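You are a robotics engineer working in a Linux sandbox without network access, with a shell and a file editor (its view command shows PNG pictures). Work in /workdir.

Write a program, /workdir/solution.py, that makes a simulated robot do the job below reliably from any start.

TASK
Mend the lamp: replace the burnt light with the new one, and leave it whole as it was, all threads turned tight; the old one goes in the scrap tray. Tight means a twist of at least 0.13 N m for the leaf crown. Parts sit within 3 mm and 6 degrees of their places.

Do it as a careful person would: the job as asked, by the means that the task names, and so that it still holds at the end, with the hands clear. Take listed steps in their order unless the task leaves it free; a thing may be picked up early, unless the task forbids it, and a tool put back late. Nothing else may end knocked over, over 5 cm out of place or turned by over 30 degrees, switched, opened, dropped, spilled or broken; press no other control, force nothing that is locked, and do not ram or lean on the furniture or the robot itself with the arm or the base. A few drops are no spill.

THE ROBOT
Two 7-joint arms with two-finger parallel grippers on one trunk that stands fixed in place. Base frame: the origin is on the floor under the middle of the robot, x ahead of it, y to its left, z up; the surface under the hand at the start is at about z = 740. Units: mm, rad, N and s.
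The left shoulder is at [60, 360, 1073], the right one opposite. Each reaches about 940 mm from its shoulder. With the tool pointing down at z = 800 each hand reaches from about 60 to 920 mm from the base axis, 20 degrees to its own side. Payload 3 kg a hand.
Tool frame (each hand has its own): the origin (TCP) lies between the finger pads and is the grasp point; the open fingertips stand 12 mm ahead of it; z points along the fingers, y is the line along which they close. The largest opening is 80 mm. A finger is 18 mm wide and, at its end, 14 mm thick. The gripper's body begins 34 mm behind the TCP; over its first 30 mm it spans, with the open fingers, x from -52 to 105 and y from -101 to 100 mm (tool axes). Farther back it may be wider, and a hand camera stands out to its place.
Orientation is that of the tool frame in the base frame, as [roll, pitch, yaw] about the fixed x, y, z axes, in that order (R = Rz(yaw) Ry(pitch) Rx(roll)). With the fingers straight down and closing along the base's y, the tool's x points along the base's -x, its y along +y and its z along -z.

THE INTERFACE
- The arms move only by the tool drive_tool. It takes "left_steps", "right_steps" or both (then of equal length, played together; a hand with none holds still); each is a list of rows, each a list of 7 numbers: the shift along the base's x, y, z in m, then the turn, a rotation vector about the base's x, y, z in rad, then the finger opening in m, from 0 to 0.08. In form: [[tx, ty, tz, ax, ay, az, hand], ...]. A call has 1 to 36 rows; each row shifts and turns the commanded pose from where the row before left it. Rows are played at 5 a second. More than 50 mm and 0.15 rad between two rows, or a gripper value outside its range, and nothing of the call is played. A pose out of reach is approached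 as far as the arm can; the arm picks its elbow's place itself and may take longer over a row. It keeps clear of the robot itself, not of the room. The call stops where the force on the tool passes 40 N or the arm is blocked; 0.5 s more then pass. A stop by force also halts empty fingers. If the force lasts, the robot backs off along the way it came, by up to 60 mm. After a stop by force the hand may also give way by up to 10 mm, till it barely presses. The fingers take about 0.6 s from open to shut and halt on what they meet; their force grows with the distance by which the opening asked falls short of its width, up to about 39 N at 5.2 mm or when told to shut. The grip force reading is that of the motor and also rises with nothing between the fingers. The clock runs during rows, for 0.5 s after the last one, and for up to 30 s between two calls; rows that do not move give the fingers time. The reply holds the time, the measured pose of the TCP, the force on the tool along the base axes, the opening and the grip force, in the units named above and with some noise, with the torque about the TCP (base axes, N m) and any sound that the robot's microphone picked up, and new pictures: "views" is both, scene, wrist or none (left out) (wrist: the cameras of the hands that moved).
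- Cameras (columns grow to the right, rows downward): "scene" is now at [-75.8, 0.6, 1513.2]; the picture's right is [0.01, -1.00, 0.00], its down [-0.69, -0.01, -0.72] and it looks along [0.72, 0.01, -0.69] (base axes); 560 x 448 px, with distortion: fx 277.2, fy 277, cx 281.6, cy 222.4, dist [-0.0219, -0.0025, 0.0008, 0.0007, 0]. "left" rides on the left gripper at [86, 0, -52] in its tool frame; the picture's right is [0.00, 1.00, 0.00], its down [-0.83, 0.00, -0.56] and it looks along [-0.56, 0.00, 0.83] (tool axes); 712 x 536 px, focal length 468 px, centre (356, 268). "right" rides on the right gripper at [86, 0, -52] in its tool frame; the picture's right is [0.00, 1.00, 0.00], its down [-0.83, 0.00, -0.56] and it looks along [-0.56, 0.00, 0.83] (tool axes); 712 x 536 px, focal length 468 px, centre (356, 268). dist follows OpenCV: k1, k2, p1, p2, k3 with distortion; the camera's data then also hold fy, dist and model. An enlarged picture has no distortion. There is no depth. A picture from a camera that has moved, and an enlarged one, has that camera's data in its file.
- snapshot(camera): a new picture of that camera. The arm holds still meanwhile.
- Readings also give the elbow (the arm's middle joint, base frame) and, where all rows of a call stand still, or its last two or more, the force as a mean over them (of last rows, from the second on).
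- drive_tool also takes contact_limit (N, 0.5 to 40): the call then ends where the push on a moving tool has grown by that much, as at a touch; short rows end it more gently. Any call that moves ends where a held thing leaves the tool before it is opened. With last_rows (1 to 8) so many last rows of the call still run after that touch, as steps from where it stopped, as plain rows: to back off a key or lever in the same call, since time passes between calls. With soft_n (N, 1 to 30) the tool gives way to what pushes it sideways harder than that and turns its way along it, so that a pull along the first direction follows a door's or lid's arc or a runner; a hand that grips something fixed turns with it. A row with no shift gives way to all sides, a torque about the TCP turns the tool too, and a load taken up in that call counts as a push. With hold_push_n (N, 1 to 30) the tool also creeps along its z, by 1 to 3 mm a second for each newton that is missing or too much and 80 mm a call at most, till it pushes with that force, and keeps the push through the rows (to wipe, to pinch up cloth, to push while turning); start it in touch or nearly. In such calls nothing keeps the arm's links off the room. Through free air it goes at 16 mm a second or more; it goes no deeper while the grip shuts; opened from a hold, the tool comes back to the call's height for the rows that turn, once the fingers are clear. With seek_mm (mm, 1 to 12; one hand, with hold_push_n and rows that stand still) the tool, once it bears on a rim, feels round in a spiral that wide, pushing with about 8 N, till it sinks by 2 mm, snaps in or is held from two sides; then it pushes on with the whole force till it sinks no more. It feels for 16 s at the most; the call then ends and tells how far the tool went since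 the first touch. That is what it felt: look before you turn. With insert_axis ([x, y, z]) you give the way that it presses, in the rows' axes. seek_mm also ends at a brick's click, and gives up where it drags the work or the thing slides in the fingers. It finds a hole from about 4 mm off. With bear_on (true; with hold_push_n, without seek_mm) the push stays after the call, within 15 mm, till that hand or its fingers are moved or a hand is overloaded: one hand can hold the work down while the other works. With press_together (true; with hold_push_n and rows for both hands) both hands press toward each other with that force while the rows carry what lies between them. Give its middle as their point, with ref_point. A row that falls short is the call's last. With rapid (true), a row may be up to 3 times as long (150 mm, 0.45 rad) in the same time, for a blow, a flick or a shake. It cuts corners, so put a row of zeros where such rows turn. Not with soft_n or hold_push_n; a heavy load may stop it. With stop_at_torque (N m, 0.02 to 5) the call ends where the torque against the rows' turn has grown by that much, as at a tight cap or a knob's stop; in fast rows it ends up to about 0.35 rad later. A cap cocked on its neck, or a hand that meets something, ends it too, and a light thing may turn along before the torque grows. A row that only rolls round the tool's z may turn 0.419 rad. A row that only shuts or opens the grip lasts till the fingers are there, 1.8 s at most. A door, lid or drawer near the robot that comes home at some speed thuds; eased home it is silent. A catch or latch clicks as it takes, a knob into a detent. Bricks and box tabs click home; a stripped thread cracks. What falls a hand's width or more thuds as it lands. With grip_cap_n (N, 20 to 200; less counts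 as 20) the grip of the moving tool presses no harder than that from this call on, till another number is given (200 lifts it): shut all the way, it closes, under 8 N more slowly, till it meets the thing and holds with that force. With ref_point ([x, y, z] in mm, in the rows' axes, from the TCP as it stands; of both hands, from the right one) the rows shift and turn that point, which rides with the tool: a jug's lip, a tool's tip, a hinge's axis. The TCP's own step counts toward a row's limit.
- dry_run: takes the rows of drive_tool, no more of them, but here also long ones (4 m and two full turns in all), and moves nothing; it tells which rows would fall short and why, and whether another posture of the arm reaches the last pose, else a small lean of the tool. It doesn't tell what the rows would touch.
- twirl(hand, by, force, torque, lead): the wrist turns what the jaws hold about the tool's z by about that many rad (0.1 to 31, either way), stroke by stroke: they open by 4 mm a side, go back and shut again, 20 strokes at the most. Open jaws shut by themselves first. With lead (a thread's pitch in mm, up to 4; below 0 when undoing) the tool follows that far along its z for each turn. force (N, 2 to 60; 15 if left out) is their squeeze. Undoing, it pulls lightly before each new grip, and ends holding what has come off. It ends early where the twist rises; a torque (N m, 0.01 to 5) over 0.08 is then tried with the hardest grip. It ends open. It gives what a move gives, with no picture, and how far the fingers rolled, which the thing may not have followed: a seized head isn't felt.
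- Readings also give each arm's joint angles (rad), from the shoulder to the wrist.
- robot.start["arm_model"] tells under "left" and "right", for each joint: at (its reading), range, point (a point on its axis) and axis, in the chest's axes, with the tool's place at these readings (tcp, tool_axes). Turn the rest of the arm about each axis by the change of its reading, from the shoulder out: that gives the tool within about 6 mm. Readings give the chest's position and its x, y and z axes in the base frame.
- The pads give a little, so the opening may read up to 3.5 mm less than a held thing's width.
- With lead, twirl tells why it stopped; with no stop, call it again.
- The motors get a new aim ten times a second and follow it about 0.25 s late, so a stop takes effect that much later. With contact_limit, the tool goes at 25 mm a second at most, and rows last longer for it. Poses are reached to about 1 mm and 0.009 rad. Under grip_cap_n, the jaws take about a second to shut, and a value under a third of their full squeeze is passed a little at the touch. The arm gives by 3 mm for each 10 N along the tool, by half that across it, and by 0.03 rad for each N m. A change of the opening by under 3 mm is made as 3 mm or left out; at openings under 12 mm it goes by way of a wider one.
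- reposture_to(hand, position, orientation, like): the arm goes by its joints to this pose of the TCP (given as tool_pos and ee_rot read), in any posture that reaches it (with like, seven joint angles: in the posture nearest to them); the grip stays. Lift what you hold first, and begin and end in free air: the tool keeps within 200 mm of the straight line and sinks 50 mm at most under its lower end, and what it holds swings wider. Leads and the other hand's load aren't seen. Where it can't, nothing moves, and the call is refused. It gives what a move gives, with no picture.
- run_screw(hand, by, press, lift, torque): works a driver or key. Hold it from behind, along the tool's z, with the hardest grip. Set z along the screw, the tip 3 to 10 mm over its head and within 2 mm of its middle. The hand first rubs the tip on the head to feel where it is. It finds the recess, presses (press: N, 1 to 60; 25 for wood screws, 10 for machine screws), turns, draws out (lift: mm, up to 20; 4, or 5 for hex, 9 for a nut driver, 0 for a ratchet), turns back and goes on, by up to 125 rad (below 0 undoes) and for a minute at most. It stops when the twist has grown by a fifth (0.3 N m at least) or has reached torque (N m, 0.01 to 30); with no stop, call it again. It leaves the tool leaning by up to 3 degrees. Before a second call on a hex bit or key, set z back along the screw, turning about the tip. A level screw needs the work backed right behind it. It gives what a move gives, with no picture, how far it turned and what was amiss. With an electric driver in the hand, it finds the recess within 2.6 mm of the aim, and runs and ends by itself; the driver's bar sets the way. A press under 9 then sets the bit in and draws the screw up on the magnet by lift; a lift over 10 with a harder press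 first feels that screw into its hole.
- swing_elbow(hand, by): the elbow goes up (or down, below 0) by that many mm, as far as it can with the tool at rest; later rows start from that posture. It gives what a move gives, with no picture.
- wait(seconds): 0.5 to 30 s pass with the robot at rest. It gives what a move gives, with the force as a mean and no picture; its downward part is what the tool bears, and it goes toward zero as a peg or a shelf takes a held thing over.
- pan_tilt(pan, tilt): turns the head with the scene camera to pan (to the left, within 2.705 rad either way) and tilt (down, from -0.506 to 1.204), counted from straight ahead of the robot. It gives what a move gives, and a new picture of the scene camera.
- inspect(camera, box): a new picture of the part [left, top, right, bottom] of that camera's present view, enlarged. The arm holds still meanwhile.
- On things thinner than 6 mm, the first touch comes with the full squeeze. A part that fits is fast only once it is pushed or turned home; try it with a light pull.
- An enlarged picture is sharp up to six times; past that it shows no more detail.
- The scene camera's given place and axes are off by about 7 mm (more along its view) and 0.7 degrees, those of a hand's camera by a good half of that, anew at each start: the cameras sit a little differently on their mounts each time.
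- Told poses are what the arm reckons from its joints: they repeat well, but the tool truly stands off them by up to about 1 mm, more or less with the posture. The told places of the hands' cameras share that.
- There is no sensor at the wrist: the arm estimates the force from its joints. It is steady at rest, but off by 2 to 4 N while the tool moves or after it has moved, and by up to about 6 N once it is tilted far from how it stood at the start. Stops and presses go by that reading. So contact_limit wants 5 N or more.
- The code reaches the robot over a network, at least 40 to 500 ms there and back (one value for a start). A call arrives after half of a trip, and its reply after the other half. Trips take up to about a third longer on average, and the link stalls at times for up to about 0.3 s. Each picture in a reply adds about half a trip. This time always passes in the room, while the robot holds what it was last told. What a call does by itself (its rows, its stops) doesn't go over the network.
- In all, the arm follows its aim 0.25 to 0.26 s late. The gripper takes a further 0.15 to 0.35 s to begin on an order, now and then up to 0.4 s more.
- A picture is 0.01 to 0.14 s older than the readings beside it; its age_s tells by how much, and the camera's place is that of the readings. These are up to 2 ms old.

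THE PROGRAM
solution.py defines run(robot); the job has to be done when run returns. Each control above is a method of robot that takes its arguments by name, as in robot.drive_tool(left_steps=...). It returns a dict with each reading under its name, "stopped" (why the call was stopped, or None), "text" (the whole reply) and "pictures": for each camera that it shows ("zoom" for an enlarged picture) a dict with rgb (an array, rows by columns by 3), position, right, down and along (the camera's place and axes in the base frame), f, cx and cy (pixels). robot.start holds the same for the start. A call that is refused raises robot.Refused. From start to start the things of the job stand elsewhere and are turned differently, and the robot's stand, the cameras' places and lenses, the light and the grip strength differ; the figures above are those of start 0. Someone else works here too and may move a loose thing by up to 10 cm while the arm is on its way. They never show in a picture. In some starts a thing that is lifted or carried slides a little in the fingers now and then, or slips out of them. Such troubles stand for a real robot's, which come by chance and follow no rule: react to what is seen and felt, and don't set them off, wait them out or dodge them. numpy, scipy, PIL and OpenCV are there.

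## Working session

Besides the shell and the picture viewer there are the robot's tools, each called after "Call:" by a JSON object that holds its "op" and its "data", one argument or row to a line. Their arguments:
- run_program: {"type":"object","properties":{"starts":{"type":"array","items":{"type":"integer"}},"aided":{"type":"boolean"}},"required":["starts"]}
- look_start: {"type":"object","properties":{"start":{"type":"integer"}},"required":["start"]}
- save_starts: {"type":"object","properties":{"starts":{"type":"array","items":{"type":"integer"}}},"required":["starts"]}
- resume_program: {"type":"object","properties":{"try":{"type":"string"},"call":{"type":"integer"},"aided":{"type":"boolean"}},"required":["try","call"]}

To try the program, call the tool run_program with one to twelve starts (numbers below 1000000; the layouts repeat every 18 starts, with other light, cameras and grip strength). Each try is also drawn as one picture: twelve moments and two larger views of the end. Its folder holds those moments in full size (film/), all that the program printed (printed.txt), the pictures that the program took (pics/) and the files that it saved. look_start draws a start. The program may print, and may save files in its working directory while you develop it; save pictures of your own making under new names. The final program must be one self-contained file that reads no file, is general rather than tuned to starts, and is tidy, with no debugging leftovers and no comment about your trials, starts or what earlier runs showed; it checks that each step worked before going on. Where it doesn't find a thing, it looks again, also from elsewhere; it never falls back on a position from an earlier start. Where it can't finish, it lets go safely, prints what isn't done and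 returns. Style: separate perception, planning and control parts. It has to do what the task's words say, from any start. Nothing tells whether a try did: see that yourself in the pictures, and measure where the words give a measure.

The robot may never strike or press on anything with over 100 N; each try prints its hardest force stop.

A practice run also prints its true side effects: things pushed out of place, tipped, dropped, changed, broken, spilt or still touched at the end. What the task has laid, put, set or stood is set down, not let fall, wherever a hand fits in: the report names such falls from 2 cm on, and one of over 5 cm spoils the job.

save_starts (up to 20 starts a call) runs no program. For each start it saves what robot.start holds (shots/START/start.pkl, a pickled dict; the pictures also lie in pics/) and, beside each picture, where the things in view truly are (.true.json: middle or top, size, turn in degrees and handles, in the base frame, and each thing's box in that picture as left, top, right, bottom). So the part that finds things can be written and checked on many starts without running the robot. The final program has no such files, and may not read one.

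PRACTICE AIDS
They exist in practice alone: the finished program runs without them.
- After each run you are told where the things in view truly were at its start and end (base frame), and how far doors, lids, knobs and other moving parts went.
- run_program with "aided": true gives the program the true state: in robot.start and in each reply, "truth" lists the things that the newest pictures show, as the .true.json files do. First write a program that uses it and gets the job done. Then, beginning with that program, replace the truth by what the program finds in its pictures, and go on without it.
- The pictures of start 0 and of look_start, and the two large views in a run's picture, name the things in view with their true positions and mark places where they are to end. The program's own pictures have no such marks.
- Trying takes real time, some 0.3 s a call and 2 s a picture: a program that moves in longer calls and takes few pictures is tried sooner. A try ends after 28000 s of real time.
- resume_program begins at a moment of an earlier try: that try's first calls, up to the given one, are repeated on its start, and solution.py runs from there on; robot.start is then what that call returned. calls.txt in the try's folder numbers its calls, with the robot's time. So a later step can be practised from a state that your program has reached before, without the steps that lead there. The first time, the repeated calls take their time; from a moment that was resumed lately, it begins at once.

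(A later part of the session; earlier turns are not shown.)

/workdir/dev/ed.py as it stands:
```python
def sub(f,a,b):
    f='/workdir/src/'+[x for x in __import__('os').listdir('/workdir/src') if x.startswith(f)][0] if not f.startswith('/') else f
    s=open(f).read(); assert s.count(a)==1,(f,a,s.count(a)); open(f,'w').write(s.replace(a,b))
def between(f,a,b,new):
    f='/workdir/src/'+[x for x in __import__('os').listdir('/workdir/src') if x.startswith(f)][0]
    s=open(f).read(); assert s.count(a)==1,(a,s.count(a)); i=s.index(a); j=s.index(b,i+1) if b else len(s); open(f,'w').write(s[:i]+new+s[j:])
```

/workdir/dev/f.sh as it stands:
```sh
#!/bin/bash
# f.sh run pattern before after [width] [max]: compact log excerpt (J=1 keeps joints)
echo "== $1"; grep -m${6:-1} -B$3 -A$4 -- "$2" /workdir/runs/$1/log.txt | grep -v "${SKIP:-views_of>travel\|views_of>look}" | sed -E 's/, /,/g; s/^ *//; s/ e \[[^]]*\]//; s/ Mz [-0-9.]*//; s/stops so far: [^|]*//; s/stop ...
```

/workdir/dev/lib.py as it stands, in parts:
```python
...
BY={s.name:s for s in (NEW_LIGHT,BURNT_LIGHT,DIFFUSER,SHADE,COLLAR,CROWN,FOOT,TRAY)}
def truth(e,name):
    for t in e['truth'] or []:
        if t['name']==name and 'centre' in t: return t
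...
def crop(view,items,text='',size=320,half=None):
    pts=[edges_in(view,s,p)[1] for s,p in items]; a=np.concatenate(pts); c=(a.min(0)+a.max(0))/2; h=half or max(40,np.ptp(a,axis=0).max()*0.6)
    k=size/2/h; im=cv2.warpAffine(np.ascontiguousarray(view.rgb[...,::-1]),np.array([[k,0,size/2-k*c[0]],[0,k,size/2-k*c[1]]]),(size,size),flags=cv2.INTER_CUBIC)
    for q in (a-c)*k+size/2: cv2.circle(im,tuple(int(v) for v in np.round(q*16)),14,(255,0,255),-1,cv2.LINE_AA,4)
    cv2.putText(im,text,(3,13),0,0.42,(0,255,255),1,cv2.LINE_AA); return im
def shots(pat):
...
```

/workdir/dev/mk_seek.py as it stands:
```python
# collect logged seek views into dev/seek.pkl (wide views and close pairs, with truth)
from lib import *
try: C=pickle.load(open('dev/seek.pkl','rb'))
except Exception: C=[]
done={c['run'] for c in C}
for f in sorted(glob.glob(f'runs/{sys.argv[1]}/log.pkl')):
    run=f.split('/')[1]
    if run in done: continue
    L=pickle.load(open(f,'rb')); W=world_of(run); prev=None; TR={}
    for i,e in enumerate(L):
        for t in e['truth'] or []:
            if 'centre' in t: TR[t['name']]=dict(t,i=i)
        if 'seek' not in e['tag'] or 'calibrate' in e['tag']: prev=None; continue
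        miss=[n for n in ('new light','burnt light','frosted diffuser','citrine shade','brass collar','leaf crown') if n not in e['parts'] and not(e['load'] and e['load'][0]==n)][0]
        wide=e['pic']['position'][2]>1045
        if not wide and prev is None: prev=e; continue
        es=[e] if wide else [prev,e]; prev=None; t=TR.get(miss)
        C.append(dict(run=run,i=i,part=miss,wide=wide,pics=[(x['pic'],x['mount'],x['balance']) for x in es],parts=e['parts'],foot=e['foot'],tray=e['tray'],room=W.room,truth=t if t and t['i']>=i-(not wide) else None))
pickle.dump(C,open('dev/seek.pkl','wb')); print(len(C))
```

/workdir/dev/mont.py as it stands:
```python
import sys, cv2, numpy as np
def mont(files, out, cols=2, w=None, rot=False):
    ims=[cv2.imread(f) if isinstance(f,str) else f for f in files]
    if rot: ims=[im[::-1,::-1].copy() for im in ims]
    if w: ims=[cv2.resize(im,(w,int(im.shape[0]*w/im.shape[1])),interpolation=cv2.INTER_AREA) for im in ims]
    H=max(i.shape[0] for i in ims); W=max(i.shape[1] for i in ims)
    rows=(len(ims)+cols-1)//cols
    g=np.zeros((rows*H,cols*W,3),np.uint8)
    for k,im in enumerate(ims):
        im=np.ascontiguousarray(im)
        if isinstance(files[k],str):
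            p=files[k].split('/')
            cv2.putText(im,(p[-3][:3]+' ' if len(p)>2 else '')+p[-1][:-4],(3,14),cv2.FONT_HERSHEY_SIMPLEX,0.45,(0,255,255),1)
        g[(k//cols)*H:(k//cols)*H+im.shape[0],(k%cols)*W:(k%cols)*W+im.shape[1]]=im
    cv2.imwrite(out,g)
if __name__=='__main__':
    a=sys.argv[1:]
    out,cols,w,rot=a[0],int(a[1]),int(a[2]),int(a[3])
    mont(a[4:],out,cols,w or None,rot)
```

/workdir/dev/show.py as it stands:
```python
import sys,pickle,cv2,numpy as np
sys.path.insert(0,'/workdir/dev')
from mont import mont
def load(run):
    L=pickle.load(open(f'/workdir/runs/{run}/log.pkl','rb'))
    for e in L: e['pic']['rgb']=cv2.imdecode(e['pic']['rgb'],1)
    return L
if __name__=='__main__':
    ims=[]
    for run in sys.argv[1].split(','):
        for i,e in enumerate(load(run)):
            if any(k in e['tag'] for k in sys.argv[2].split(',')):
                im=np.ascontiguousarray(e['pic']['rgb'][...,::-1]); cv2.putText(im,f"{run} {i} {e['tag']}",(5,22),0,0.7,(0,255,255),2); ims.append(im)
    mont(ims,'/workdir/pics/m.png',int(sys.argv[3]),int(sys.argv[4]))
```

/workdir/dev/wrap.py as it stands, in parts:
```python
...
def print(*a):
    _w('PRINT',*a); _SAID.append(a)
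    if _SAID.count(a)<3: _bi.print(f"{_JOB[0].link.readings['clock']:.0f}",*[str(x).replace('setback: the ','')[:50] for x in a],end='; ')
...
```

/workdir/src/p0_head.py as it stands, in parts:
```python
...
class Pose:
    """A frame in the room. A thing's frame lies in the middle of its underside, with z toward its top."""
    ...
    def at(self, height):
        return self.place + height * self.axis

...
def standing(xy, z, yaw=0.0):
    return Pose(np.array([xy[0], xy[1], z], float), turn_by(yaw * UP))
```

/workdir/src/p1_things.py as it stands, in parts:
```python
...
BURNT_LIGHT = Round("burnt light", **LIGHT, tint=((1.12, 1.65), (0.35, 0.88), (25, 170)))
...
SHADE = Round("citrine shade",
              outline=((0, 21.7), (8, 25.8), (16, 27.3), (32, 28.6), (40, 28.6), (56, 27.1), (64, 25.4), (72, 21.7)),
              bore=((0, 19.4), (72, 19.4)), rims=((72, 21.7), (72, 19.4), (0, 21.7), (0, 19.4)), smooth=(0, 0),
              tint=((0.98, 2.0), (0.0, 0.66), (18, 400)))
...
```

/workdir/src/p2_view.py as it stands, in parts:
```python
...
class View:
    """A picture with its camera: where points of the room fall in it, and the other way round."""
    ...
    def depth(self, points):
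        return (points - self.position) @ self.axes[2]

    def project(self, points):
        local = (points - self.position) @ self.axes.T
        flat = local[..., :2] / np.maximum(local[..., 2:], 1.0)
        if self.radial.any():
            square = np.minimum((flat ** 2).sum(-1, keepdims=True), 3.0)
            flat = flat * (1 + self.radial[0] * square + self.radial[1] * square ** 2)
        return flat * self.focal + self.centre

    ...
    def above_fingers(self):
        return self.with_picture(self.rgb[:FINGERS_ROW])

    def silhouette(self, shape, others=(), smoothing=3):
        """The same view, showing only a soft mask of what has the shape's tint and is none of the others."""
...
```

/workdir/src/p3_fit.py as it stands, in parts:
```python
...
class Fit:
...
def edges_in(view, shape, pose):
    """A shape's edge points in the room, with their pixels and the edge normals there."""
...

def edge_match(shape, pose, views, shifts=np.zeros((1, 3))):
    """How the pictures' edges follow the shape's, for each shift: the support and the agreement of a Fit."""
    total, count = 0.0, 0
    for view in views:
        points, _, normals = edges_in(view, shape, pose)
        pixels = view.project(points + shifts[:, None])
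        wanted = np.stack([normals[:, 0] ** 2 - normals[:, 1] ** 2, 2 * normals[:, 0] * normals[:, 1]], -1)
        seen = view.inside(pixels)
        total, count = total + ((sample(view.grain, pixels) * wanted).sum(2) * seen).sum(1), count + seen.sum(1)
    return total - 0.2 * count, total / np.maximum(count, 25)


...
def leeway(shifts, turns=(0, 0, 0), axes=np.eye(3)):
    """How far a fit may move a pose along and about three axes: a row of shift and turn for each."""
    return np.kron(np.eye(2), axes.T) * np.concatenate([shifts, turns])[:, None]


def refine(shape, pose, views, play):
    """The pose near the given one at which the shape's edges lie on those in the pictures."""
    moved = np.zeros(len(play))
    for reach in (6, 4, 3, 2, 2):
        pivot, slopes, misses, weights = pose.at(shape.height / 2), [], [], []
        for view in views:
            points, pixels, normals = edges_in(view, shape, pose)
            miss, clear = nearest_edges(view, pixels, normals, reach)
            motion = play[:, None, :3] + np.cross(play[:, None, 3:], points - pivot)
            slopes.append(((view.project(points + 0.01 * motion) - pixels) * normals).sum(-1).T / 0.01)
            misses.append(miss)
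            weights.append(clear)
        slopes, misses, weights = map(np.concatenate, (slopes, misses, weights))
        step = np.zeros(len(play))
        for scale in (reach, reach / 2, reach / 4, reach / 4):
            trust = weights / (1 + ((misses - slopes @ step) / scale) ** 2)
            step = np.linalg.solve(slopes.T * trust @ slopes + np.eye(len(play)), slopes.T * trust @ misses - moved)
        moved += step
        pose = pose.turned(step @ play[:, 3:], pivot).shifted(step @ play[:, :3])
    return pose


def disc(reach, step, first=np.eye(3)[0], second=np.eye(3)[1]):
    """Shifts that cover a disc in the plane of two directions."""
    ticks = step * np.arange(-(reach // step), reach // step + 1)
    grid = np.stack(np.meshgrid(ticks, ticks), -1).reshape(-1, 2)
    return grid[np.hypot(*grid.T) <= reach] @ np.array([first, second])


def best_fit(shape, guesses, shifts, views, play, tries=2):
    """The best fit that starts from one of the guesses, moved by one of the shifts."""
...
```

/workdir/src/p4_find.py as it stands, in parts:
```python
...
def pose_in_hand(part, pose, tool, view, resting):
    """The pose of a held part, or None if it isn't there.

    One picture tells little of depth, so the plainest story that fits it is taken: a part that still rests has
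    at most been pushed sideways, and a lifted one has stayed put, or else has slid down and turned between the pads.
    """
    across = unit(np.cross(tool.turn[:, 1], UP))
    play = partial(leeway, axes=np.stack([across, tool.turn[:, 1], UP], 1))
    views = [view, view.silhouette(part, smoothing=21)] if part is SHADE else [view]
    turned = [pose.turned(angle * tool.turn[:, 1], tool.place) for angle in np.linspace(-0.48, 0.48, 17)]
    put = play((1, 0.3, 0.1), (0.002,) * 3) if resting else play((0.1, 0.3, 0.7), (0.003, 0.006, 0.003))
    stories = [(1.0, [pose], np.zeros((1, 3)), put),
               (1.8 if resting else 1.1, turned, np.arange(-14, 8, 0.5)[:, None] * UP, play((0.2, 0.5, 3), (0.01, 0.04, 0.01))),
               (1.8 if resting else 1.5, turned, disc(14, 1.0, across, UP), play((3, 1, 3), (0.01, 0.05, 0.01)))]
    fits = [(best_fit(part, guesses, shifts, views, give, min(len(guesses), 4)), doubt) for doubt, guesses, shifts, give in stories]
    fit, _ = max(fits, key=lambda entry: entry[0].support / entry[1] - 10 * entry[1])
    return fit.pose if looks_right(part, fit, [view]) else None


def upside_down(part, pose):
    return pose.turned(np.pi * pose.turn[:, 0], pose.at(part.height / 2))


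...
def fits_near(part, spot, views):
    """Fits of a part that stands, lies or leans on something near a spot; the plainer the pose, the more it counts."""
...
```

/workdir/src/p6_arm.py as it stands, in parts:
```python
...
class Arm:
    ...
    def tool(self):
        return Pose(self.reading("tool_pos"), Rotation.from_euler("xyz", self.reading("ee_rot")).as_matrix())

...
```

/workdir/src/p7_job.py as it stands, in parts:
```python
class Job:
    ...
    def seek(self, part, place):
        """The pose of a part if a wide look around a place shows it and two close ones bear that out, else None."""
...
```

View /workdir/pics/m.png

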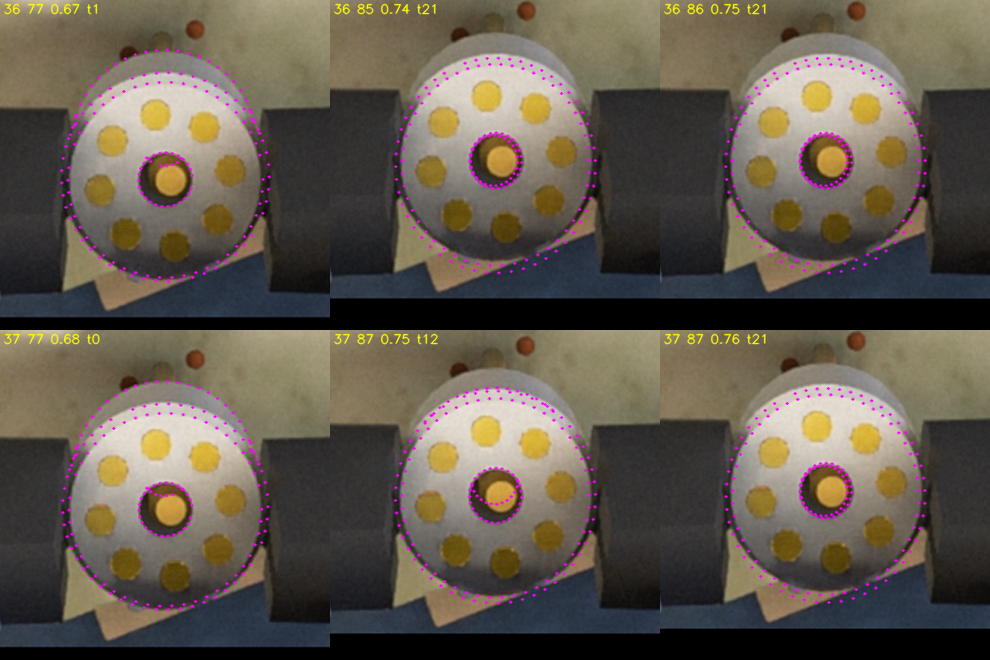

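```bash
cd /workdir && cat > dev/mk_hand.py <<'E'
# collect logged in-hand views with truth into dev/hand.pkl
from lib import *
C=[]
for f in sorted(glob.glob(f'runs/{sys.argv[1]}/log.pkl')):
    run=f.split('/')[1]
    for i,e in enumerate(pickle.load(open(f,'rb'))):
        if 'look_in_hand' in e['tag'] and e['load'] and truth(e,e['load'][0]):
            C.append(dict(e,run=run,i=i,truth=truth(e,e['load'][0])))
pickle.dump(C,open('dev/hand.pkl','wb')); print(len(C))
E
cat > dev/t_hand2.py <<'E'
from lib import *
import lib,collections
from multiprocessing import Pool
C=pickle.load(open('dev/hand.pkl','rb'))
_b=lib.best_fit; F=[]
def bf(*a,**k): f=_b(*a,**k); F.append(f); return f
lib.best_fit=bf
def setup(e):
    v=View(dict(e['pic'],rgb=cv2.imdecode(e['pic']['rgb'],1)),e['mount'],e['balance']); tool=Pose(e['p'],e['R']); part=BY[e['load'][0]]; pose=tool@Pose(*e['load'][1])
    v.known={BY[k]:Pose(*p) for k,p in e['parts'].items()}|{part:pose}; return part,pose,tool,v,'pick look_in_hand' in e['tag']
def err(e,part,p):
    t=e['truth']; a=np.degrees(p.tilt); dt=abs(a-t['tilt'])
    if part in (SHADE,BURNT_LIGHT): dt=min(dt,abs(180-a-t['tilt']))
    return round(float(np.linalg.norm(p.at(part.height/2)-t['centre'])),1),round(float(dt),1)
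def one(k):
    e=C[k]; a=setup(e); F.clear(); p=pose_in_hand(*a)
    return dict(k=k,run=e['run'],i=e['i'],part=a[0].name,rest=a[4],before=err(e,a[0],a[1]),after=p and err(e,a[0],p),fits=[(round(float(f.support)),round(float(f.agreement),2),*err(e,a[0],f.pose)) for f in F])
if __name__=='__main__':
    seen=collections.Counter(); ks=[]
    for k,e in enumerate(C):
        seen[e['run'],e['load'][0]]+=1
        if seen[e['run'],e['load'][0]]<16: ks.append(k)
    R=Pool(2).map(one,ks,8); pickle.dump(R,open(f'dev/hand_{sys.argv[1]}.pkl','wb'))
E
cat > dev/r_hand.py <<'E'
import pickle,sys,collections
R=pickle.load(open(f'/workdir/dev/hand_{sys.argv[1]}.pkl','rb')); bad=lambda x: x[0]>4 or x[1]>5
T=collections.defaultdict(collections.Counter)
for r in R:
    r['res']=('b' if bad(r['before']) else 'g')+('N' if r['after'] is None else 'b' if bad(r['after']) else 'g'); T[r['part']][r['res']]+=1
for p,t in T.items(): print(p,dict(sorted(t.items())))
for r in R:
    if r['res'] in sys.argv[2:]: print(r['k'],r['run'].replace('_start',':'),r['i'],r['part'].split()[1],'rest'*r['rest'],r['before'],r['after'],*r['fits'])
E
python dev/mk_hand.py '02[1-7]*' && (time timeout 570 python dev/t_hand2.py base) 2>&1 | grep real && python dev/r_hand.py base gb
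```

```text
2058
real	8m44.029s
leaf crown {'bb': 6, 'gN': 18, 'gb': 9, 'gg': 297}
brass collar {'bb': 6, 'gg': 327}
citrine shade {'bb': 2, 'bg': 3, 'gN': 2, 'gb': 4, 'gg': 348}
frosted diffuser {'bN': 15, 'bb': 3, 'gN': 9, 'gg': 358}
burnt light {'gN': 1, 'gb': 1, 'gg': 168}
new light {'bb': 3, 'gN': 4, 'gb': 1, 'gg': 195}
127 021:3 61 shade rest (1.0, 0.1) (9.0, 0.4) (26, 0.31, 1.3, 0.4) (54, 0.45, 6.4, 13.3) (65, 0.47, 9.0, 0.4)
316 023:14 25 shade rest (1.9, 0.4) (10.8, 0.0) (23, 0.28, 1.6, 0.5) (59, 0.42, 4.1, 1.2) (83, 0.49, 10.8, 0.0)
369 023:17 21 crown  (1.2, 0.1) (1.9, 6.2) (16, 0.54, 0.5, 0.3) (29, 0.58, 1.9, 6.2) (29, 0.58, 1.6, 6.3)
392 023:17 73 crown  (0.9, 1.2) (5.4, 0.8) (7, 0.43, 1.2, 1.5) (15, 0.63, 5.4, 0.8) (14, 0.62, 1.9, 0.6)
397 023:18 16 crown  (0.4, 0.3) (4.5, 3.1) (5, 0.34, 0.7, 0.5) (10, 0.49, 4.5, 3.1) (12, 0.56, 2.5, 3.4)
558 023:24 62 shade  (1.8, 0.3) (7.1, 8.6) (25, 0.38, 1.5, 0.3) (41, 0.46, 7.1, 8.6) (40, 0.46, 5.9, 7.5)
659 024:41 21 crown  (1.7, 0.2) (2.9, 10.2) (0, 0.0, 1.7, 0.2) (5, 0.37, 2.9, 10.2) (7, 0.42, 15.7, 27.4)
691 024:42 21 crown  (1.6, 1.1) (8.4, 20.2) (0, 0.0, 1.6, 1.1) (6, 0.34, 8.4, 20.2) (10, 0.58, 12.1, 26.8)
758 024:44 20 crown rest (3.5, 3.3) (4.3, 3.3) (17, 0.37, 4.3, 3.3) (30, 0.52, 3.4, 1.8) (26, 0.49, 2.8, 3.6)
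771 024:44 50 light  (3.3, 0.7) (4.7, 0.6) (64, 0.6, 4.7, 0.6) (63, 0.6, 5.8, 1.3) (64, 0.61, 5.5, 1.0)
936 024:49 23 crown  (0.7, 0.7) (6.0, 27.7) (1, 0.04, 0.7, 0.7) (5, 0.37, 6.0, 27.7) (5, 0.34, 12.4, 28.8)
960 024:49 77 crown  (0.8, 0.2) (6.5, 26.6) (-1, -0.0, 0.9, 0.2) (5, 0.36, 6.5, 26.6) (9, 0.57, 13.6, 23.6)
1449 026:154 30 shade rest (1.5, 0.5) (4.6, 1.6) (27, 0.3, 1.4, 0.6) (62, 0.46, 8.0, 15.2) (89, 0.53, 4.6, 1.6)
1527 026:157 28 crown  (2.5, 2.8) (7.5, 3.7) (11, 0.53, 2.6, 2.6) (13, 0.53, 7.5, 3.7) (13, 0.58, 3.9, 3.1)
1625 027:153 37 light  (1.1, 0.5) (4.6, 11.6) (77, 0.68, 1.1, 0.5) (87, 0.75, 4.6, 11.6) (87, 0.76, 5.8, 20.8)
```

```bash
cd /workdir && python dev/r_hand.py base bg bb | tail -n +7 | awk '!s[$2 $4]++' | cut -c1-150; python - <<'E'
import pickle,numpy as np,itertools
R=pickle.load(open('dev/hand_base.pkl','rb'))
def ev(rule):
    E=np.array([r['fits'][int(np.argmax([rule(f[0],k,r['rest']) for k,f in enumerate(r['fits'])]))] for r in R]); ok=E[:,1]>np.array([0.27 if r['part'] in('citrine shade','leaf crown') else 0.36 for r in R])
    E=np.where(ok[:,None],E[:,2:],[r['before'] for r in R]); return int(((E[:,0]>4)|(E[:,1]>5)).sum()),int(((E[:,0]>3)|(E[:,1]>3)).sum())
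print('now',ev(lambda s,k,rest:(lambda d:s/d-10*d)([1,1.8,1.8][k] if rest else [1,1.1,1.5][k])),'never',ev(lambda s,k,rest:-k))
for c,a,b,r in [(40,1.1,1.4,2),(70,1.1,1.3,1.7),(70,1.1,1.3,2),(70,1.15,1.3,1.7),(100,1.1,1.25,1.5),(100,1.15,1.25,1.5),(150,1.1,1.2,1.4),(70,1.25,1.4,1.7)]:
    print(c,a,b,r,ev(lambda s,k,rest:(s+c)/([1,r,r][k] if rest else [1,a,b][k])))
print([ (r['run'][:3]+r['run'][9:],r['part'].split()[1],r['fits']) for r in R if r['fits'][0][2]+r['fits'][0][3]>r['fits'][1][2]+r['fits'][1][3]+3 and r['fits'][1][2]<3][:14])
E
```

```text
269 021:9 56 light  (17.0, 52.1) (5.3, 59.9) (-6, 0.13, 17.0, 52.0) (6, 0.26, 9.9, 78.2) (17, 0.37, 5.3, 59.9)
317 023:14 26 shade  (11.1, 0.6) (7.1, 10.0) (59, 0.4, 10.9, 0.4) (100, 0.56, 7.1, 10.0) (115, 0.6, 1.2, 0.0)
692 024:42 22 crown  (9.4, 19.8) (8.9, 18.3) (3, 0.24, 9.2, 19.7) (6, 0.41, 8.9, 18.3) (8, 0.43, 5.8, 39.5)
751 024:43 63 collar rest (2.2, 179.8) (2.3, 179.8) (20, 0.37, 2.3, 179.8) (30, 0.46, 4.0, 176.5) (31, 0.46, 18.6, 177.3)
961 024:49 78 crown  (5.6, 26.4) (5.8, 26.4) (6, 0.43, 5.8, 26.4) (8, 0.37, 6.5, 40.0) (8, 0.39, 7.7, 38.4)
1308 026:150 57 shade  (5.3, 1.7) (3.9, 1.0) (43, 0.36, 5.7, 1.5) (92, 0.55, 3.9, 1.0) (110, 0.59, 6.4, 1.4)
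1450 026:154 31 shade  (4.5, 1.2) (4.5, 6.9) (35, 0.33, 4.2, 0.9) (77, 0.5, 4.5, 6.9) (98, 0.56, 1.9, 0.1)
1514 026:156 51 shade  (5.9, 0.9) (0.9, 1.0) (46, 0.44, 4.1, 0.1) (118, 0.75, 0.9, 1.0) (119, 0.75, 0.7, 1.0)
1528 026:157 29 crown  (8.2, 3.6) (8.1, 3.5) (12, 0.53, 8.1, 3.5) (12, 0.49, 13.6, 3.7) (13, 0.57, 2.2, 3.0)
1626 027:153 38 light  (4.3, 2.7) (6.6, 2.7) (80, 0.7, 6.6, 2.7) (89, 0.77, 1.7, 2.5) (94, 0.8, 2.3, 4.2)
1702 027:162 61 diffuser  (2.9, 167.1) (6.7, 150.7) (33, 0.48, 3.3, 167.1) (56, 0.65, 6.7, 150.7) (61, 0.69, 6.8, 166.7)
1731 027:163 55 diffuser  (1.8, 167.4) (8.1, 160.8) (46, 0.53, 1.3, 167.5) (75, 0.62, 8.1, 160.8) (79, 0.64, 2.9, 160.6)
now (52, 77) never (41, 59)
40 1.1 1.4 2 (45, 68)
70 1.1 1.3 1.7 (41, 59)
70 1.1 1.3 2 (41, 59)
70 1.15 1.3 1.7 (37, 54)
100 1.1 1.25 1.5 (39, 56)
100 1.15 1.25 1.5 (33, 49)
150 1.1 1.2 1.4 (36, 53)
70 1.25 1.4 1.7 (33, 50)
[('02318', 'shade', [(43, 0.42, 4.7, 2.4), (124, 0.79, 0.3, 0.4), (125, 0.8, 0.4, 0.4)]), ('027153', 'light', [(80, 0.7, 6.6, 2.7), (89, 0.77, 1.7, 2.5), (94, 0.8, 2.3, 4.2)]), ('027157', 'crown', [(33, 0.61, 1.4, 3.4), (41, 0.7, 0.6, 0.4), (42, 0.72, 1.7, 0.5)])]
```

```bash
cd /workdir/dev && python - <<'E'
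from ed import *
sub('p4','(1.8 if resting else 1.1, turned','(1.5 if resting else 1.15, turned')
sub('p4','(1.8 if resting else 1.5, turned','(1.5 if resting else 1.25, turned')
sub('p4','entry[0].support / entry[1] - 10 * entry[1])','(entry[0].support + 100) / entry[1])')
E
cd /workdir; for r in 027_start162 027_start163; do echo == $r; grep -A400 "DROP frosted diffuser \[6" runs/$r/log.txt | awk '/PIC/{p=$3} /SEE|PRINT/{print p,$0}' | grep -v sight_foot | sed -E 's/ +SEE//; s/frosted diffuser//; s/, /,/g; s/ [0-9.]+s$//' | head -12 | cut -c1-130; done
```

```text
== 027_start162
 PRINT setback: the DROP  [678.0,440.0,799.0]
62 find_part  [711.7,432.0,758.7] tilt 87.7  ERR [1.5,-0.0] z 738.0 tilt 90 ag [0.53]
64 find_part  [683.6,485.7,758.2] tilt 89.7  ERR [1.2,-0.6] z 738.0 tilt 90 ag [0.88]
65 find_again  [683.7,485.8,756.9] tilt 90.3  ERR [1.3,-0.5] z 738.0 tilt 90 ag [0.87]
65 PRINT setback: stopped in row 8 (left hand): the arm was blocked; the commanded pose is now the measured one
66 find_again  [683.4,484.1,757.0] tilt 90.1  ERR [1.2,-2.1] z 738.0 tilt 90 ag [0.72]
67 pose_in_hand  None ag [0.42]
68 pose_in_hand  None ag [0.66]
68 PRINT setback: the  didn't come to rest where it should
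69 pose_in_hand  None ag [0.65]
69 PRINT setback: the  didn't come to rest where it should
70 pose_in_hand  None ag [0.65]
== 027_start163
 PRINT setback: the DROP  [661.0,72.0,939.0]
49 find_on_rod  None ag [0.16]
50 find_part  [612.4,153.3,758.3] tilt 86.5  ERR [0.9,-0.7] z 734.0 tilt 90 ag [0.45]
52 find_part  [611.6,153.0,756.6] tilt 87.0  ERR [0.3,-0.5] z 734.0 tilt 90 ag [0.86]
53 find_again  [612.9,153.3,756.9] tilt 88.0  ERR [1.5,-0.5] z 734.0 tilt 90 ag [0.65]
54 pose_in_hand  None ag [0.41]
55 pose_in_hand  [720.0,169.4,778.5] tilt 12.2  ERR [7.1,2.9] z 778.0 tilt 173 ag [0.62]
56 find_again  None ag [0.22]
56 PRINT setback: the  isn't where it was
57 find_part  [688.2,168.7,801.5] tilt 180.0  ERR [-12.8,2.7] z 737.0 tilt 160 ag [0.96]
59 find_part  [687.9,168.9,742.2] tilt 0.0  ERR [-13.1,2.9] z 737.0 tilt 160 ag [0.89]
60 find_again  [687.8,168.9,742.0] tilt 0.2  ERR [-13.3,2.9] z 737.0 tilt 160 ag [0.77]
```

```bash
cd /workdir; cat > dev/t_two.py <<'E'
# t_two.py part run:i,j ... : fits_near on a close pair, around the true place
from lib import *
part=BY[sys.argv[1]]; ims=[]
for a in sys.argv[2:]:
    run,ii=a.split(':'); ii=[int(i) for i in ii.split(',')]; es=[e for e in shots(run) if e['i'] in ii]; t=truth(es[-1],part.name)
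    vs=[e['view'].above_fingers() for e in es]; allv=vs+[v.silhouette(part,[x for x in es[0]['parts'].items() if x[0] is not part]) for v in vs]
    f=max(fits_near(part,standing(t['centre'],740).place,allv),key=lambda f:f.support)
    g=best_fit(part,[upside_down(part,f.pose)],disc(3,1),allv,leeway((5,5,1),(0.02,)*3)); f=Fit(f.pose,*np.ravel(edge_match(part,f.pose,allv)))
    print(a,t['tilt'],t['centre'],[(round(x.support),round(x.agreement,2),x.pose.axis) for x in (f,g)])
    ims+=[crop(v,[(part,x.pose)],f'{a[9:]} {x.support:.0f}',size=300) for x in (f,g) for v in vs]
mont(ims,'pics/m.png',4,300)
E
grep -B300 "DROP frosted diffuser \[6" runs/027_start162/log.txt | awk '/PIC/{p=$3} /SEE|PRINT/{print p,$0}' | grep "diffuser" | sed -E 's/ +SEE//; s/frosted diffuser//; s/, /,/g; s/ [0-9.]+s$//' | cut -c1-130 | tail -9; J=1 dev/f.sh 027_start162 'arm was blocked' 1 0 260; python dev/t_two.py 'frosted diffuser' 027_start163:51,52 027_start163:58,59 027_start162:63,64
```

```text
39 find_part  [649.3,412.8,757.6] tilt 88.2  ERR [0.8,0.3] z 739.0 tilt 90 ag [0.87]
40 find_again  [649.2,413.2,756.1] tilt 88.1  ERR [0.8,0.5] z 739.0 tilt 90 ag [0.84]
41 pose_in_hand  [648.9,412.5,756.1] tilt 88.2  ERR [0.5,-0.0] z 739.0 tilt 90 ag [0.75]
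42 pose_in_hand  [679.1,374.1,796.6] tilt 88.7  ERR [1.0,0.5] z 779.0 tilt 89 ag [0.79]
43 find_again  [688.2,371.8,757.0] tilt 89.6  ERR [0.6,0.1] z 734.0 tilt 90 ag [0.76]
59 find_again  [688.3,373.4,756.2] tilt 89.3  ERR [0.6,1.7] z 734.0 tilt 90 ag [0.68]
60 pose_in_hand  None ag [0.3]
61 pose_in_hand  [668.0,413.4,782.5] tilt 22.3  ERR [-3.8,-5.4] z 777.0 tilt 173 ag [0.65]
61 PRINT setback: the DROP  [678.0,440.0,799.0]
== 027_start162
#357 559 l pick>close_in [710.6,432.5,811.8] 2.03 0.801 F [-2.1,2.2,2.2] g 53.0  Q [0.794,1.349,-1.087,1.386,0.389,1.279,-1.26]
#358 561 l close_in>feel [710.2,432.9,780.1] 2.03 0.801 F [0.1,0.0,3.2] g 53.0 the left forearm leant on something,up to 21 N | | row 8: the arm was blockedQ [0.775,1.401,-1.066,1.354,0.415,1.26,-1.241]
027_start163:51,52 90 [638.0, 139.0, 757.0] [(384, np.float64(0.87), array([ 0.88, -0.47,  0.06])), (372, np.float64(0.85), array([-0.87,  0.49, -0.01]))]Traceback (most recent call last):
  File "/workdir/dev/t_two.py", line 7, in <module>
    f=max(fits_near(part,standing(t['centre'],740).place,allv),key=lambda f:f.support)
                                  ~^^^^^^^^^^
TypeError: 'NoneType' object is not subscriptable
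```

View /workdir/pics/m.png

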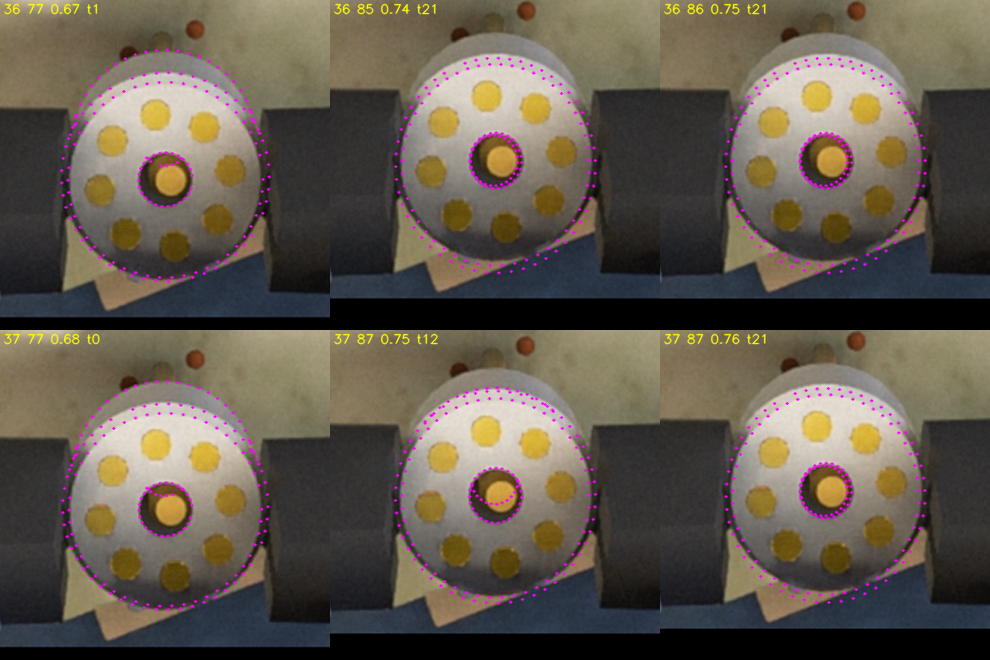

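```bash
cd /workdir; sed -i "s/t=truth(es\[-1\],part.name)/t=truth(es[-1],part.name) or dict(tilt=None,centre=[688,169])/" dev/t_two.py; python dev/t_two.py 'frosted diffuser' 027_start163:51,52 027_start163:58,59 027_start162:38,39 | sed 's/np.float64//g'; python dev/t_wrist.py 027_start162 | head -2; grep "#358 " runs/027_start162/log.txt | sed 's/.*Q//'; python - <<'E'
import sys; sys.path.insert(0,'dev')
from lib import *
e=[e for e in shots('027_start162') if e['i']==65][0]; print({k.name:v.place.round() for k,v in e['parts'].items()})
E
```

```text
027_start163:51,52 90 [638.0, 139.0, 757.0] [(384, (0.87), array([ 0.88, -0.47,  0.06])), (372, (0.85), array([-0.87,  0.49, -0.01]))]
027_start163:58,59 None [688, 169] [(364, (0.79), array([0., 0., 1.])), (350, (0.89), array([ 0., -0., -1.]))]
027_start162:38,39 90 [678.0, 420.0, 757.0] [(382, (0.87), array([0.97, 0.24, 0.03])), (355, (0.86), array([-0.97, -0.24, -0.01]))]
LEANT 027_start162 358 l close_in>feel [710.2  432.9  780.1    2.03   0.8 ] [692.45 279.5  944.38] [-0.01  0.73  0.68] [-0.81 -0.41  0.43] [694.4  294.17 956.44]
side 1
 [0.775, 1.401, -1.066, 1.354, 0.415, 1.26, -1.241] [338.1, 189.0, 1086.9]
{'brass collar': array([562., 260., 740.]), 'leaf crown': array([587., 500., 740.]), 'citrine shade': array([539., 380., 740.]), 'burnt light': array([732., -45., 744.]), 'new light': array([737., 210., 771.]), 'frosted diffuser': array([684., 486., 758.])}
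```

View /workdir/pics/m.png

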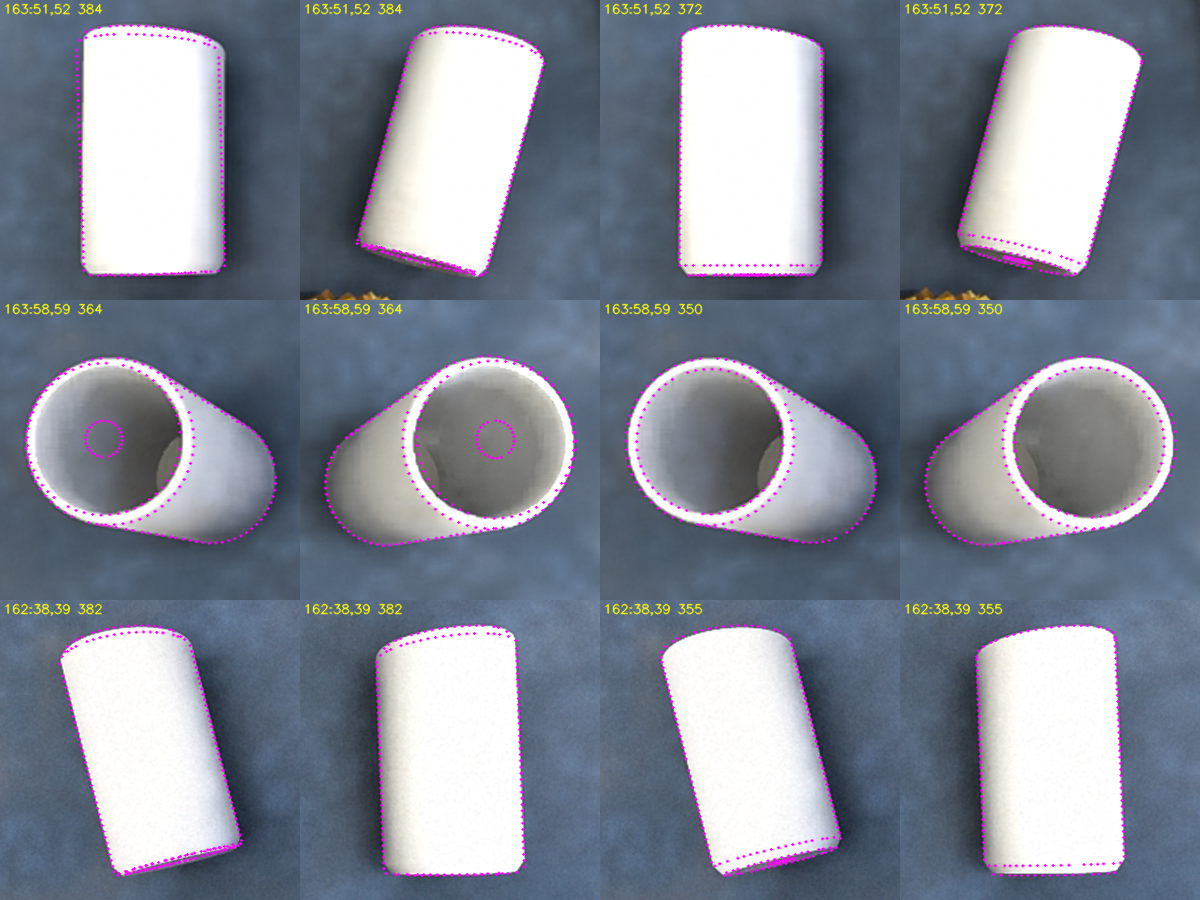

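```bash
cd /workdir/dev && python - <<'E'
from ed import *
sub('p3','''def edge_match(shape''','''def distinct(pixels, normals, spacing):
    """Which edge points don't fall on an earlier stretch of edge, so that no edge of a picture counts twice."""
    across, along = (abs(pixels @ ways.T - (pixels * ways).sum(1)) for ways in (normals, normals[:, ::-1] * [1, -1]))
    return ~np.tril((across < 3) & (along < spacing / 2), -3).any(1)


def edge_match(shape''')
sub('p3','''        points, _, normals = edges_in(view, shape, pose)
        pixels = view.project(points + shifts[:, None])
''','''        points, pixels, normals = edges_in(view, shape, pose)
        counted = distinct(pixels, normals, 1.8 * view.focal[0] / np.maximum(view.depth(points), 1.0))
        pixels, normals = view.project(points[counted] + shifts[:, None]), normals[counted]
''')
E
cd /workdir; python dev/t_two.py 'frosted diffuser' 027_start163:51,52 027_start163:58,59 027_start162:38,39 | sed 's/np.float64//g'; python dev/t_two.py 'brass collar' 024_start43:60,61| sed 's/np.float64//g'; python dev/mk_seek.py '02[567]*'; python - <<'E'
import pickle,collections
C=pickle.load(open('dev/seek.pkl','rb'))
print([c['truth'] for c in C if c['run']=='027_start163' and c['i']==52])
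print(collections.Counter((c['part'],c['truth']['tilt']//45*45) for c in C if not c['wide'] and c['truth']))
E
```

```text
027_start163:51,52 90 [638.0, 139.0, 757.0] [(337, (0.85), array([-0.87,  0.49, -0.  ])), (338, (0.86), array([ 0.88, -0.48,  0.04]))]
027_start163:58,59 None [688, 169] [(337, (0.89), array([ 0., -0., -1.])), (318, (0.77), array([-0.,  0.,  1.]))]
027_start162:38,39 90 [678.0, 420.0, 757.0] [(342, (0.86), array([0.97, 0.24, 0.03])), (343, (0.86), array([-0.97, -0.24, -0.01]))]
024_start43:60,61 180 [535.0, 23.0, 747.0] [(360, (0.87), array([ 0., -0., -1.])), (274, (0.86), array([-0.06, -0.06,  1.  ]))]
[]
Counter({('new light', 0): 117, ('burnt light', 0): 24, ('citrine shade', 90): 16, ('brass collar', 0): 14, ('leaf crown', 45): 11, ('burnt light', 90): 10, ('frosted diffuser', 0): 9, ('citrine shade', 0): 8, ('leaf crown', 0): 7, ('frosted diffuser', 90): 5, ('new light', 180): 3, ('burnt light', 180): 3, ('new light', 90): 2, ('citrine shade', 180): 2, ('citrine shade', 135): 1, ('brass collar', 180): 1})Traceback (most recent call last):
  File "/workdir/dev/mk_seek.py", line 9, in <module>
    L=pickle.load(open(f,'rb')); W=world_of(run); prev=None; TR={}
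                                   ~~~~~~~~^^^^^
  File "/workdir/dev/lib.py", line 40, in world_of
    L=load(run); k=[i for i,e in enumerate(L) if e['foot']][0]; e=[x for x in L[k:] if x['side']=='left'][0]; W=World(); W.foot=Pose(*e['foot']); W.tray=Pose(*e['tray'])
                                                                  ~~~~~~~~~~~~~~~~~~~~~~~~~~~~~~~~~~~~~~~^^^
IndexError: list index out of range
```

```bash
cd /workdir && ls && ls dev src backup runs | head -120 && wc -l src/*.py && cat dev/build.sh
```

```text
__pycache__
backup
dev
pics
runs
shots
solution.py
src
start0
backup:
src_025
src_025b

dev:
a1.py
a2.py
build.sh
drops.py
e1.py
e2.py
e3.py
e4.py
e5.py
e6.py
e7.py
e8.py
ed.py
f.sh
faketray.py
forces.py
hand.pkl
hand_base.pkl
joints.py
lg.sh
lib.py
lying.py
mk_hand.py
mk_seek.py
mont.py
mounts.pkl
pick.py
r_hand.py
rod.pkl
seek.pkl
show.py
slides.py
stats.py
t_cal.py
t_cal2.py
t_cal3.py
t_col.py
t_collar.py
t_cov.py
t_cr.py
t_dim.py
t_feel.py
t_find.py
t_foot.py
t_hand.py
t_hand2.py
t_lamp.py
t_map.py
t_map2.py
t_pair.py
t_plan.py
t_prof.py
t_pull.py
t_rod.py
t_rod2.py
t_seek.py
t_sh.py
t_sh2.py
t_sh3.py
t_sh4.py
t_sh5.py
t_slips.py
t_thr.py
t_two.py
t_way.py
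t_wrist.py
t_x.py
v5.py
worlds.pkl
wrap.py
x1.py
x2.py
x3.py
x4.py
xlib.py

runs:
002_start1
003_start2
004_start2
005_start2
006_start2
007_start3
008_start0
008_start11
008_start6
008_start7
009_start0
009_start1
009_start10
009_start11
009_start2
009_start3
009_start4
009_start5
009_start6
009_start7
009_start8
009_start9
010_start0
010_start1
010_start3
010_start5
011_start0
011_start1
011_start2
011_start3
011_start4
011_start5
011_start6
011_start7
012_start0
012_start1
012_start2
012_start3
   84 src/p0_head.py
  125 src/p1_things.py
  209 src/p2_view.py
  109 src/p3_fit.py
  184 src/p4_find.py
  503 src/p5_plan.py
  215 src/p6_arm.py
  512 src/p7_job.py
 1941 total
#!/bin/bash
# build.sh [extra files...]: no args = clean final file; "dev" adds the logging wrapper
cd /workdir; cat src/p*.py > solution.py
if [ "$1" = dev ]; then shift; cat dev/wrap.py "$@" >> solution.py; fi
python -m py_compile solution.py && wc -l solution.py; python -m pyflakes solution.py 2>/dev/null
```

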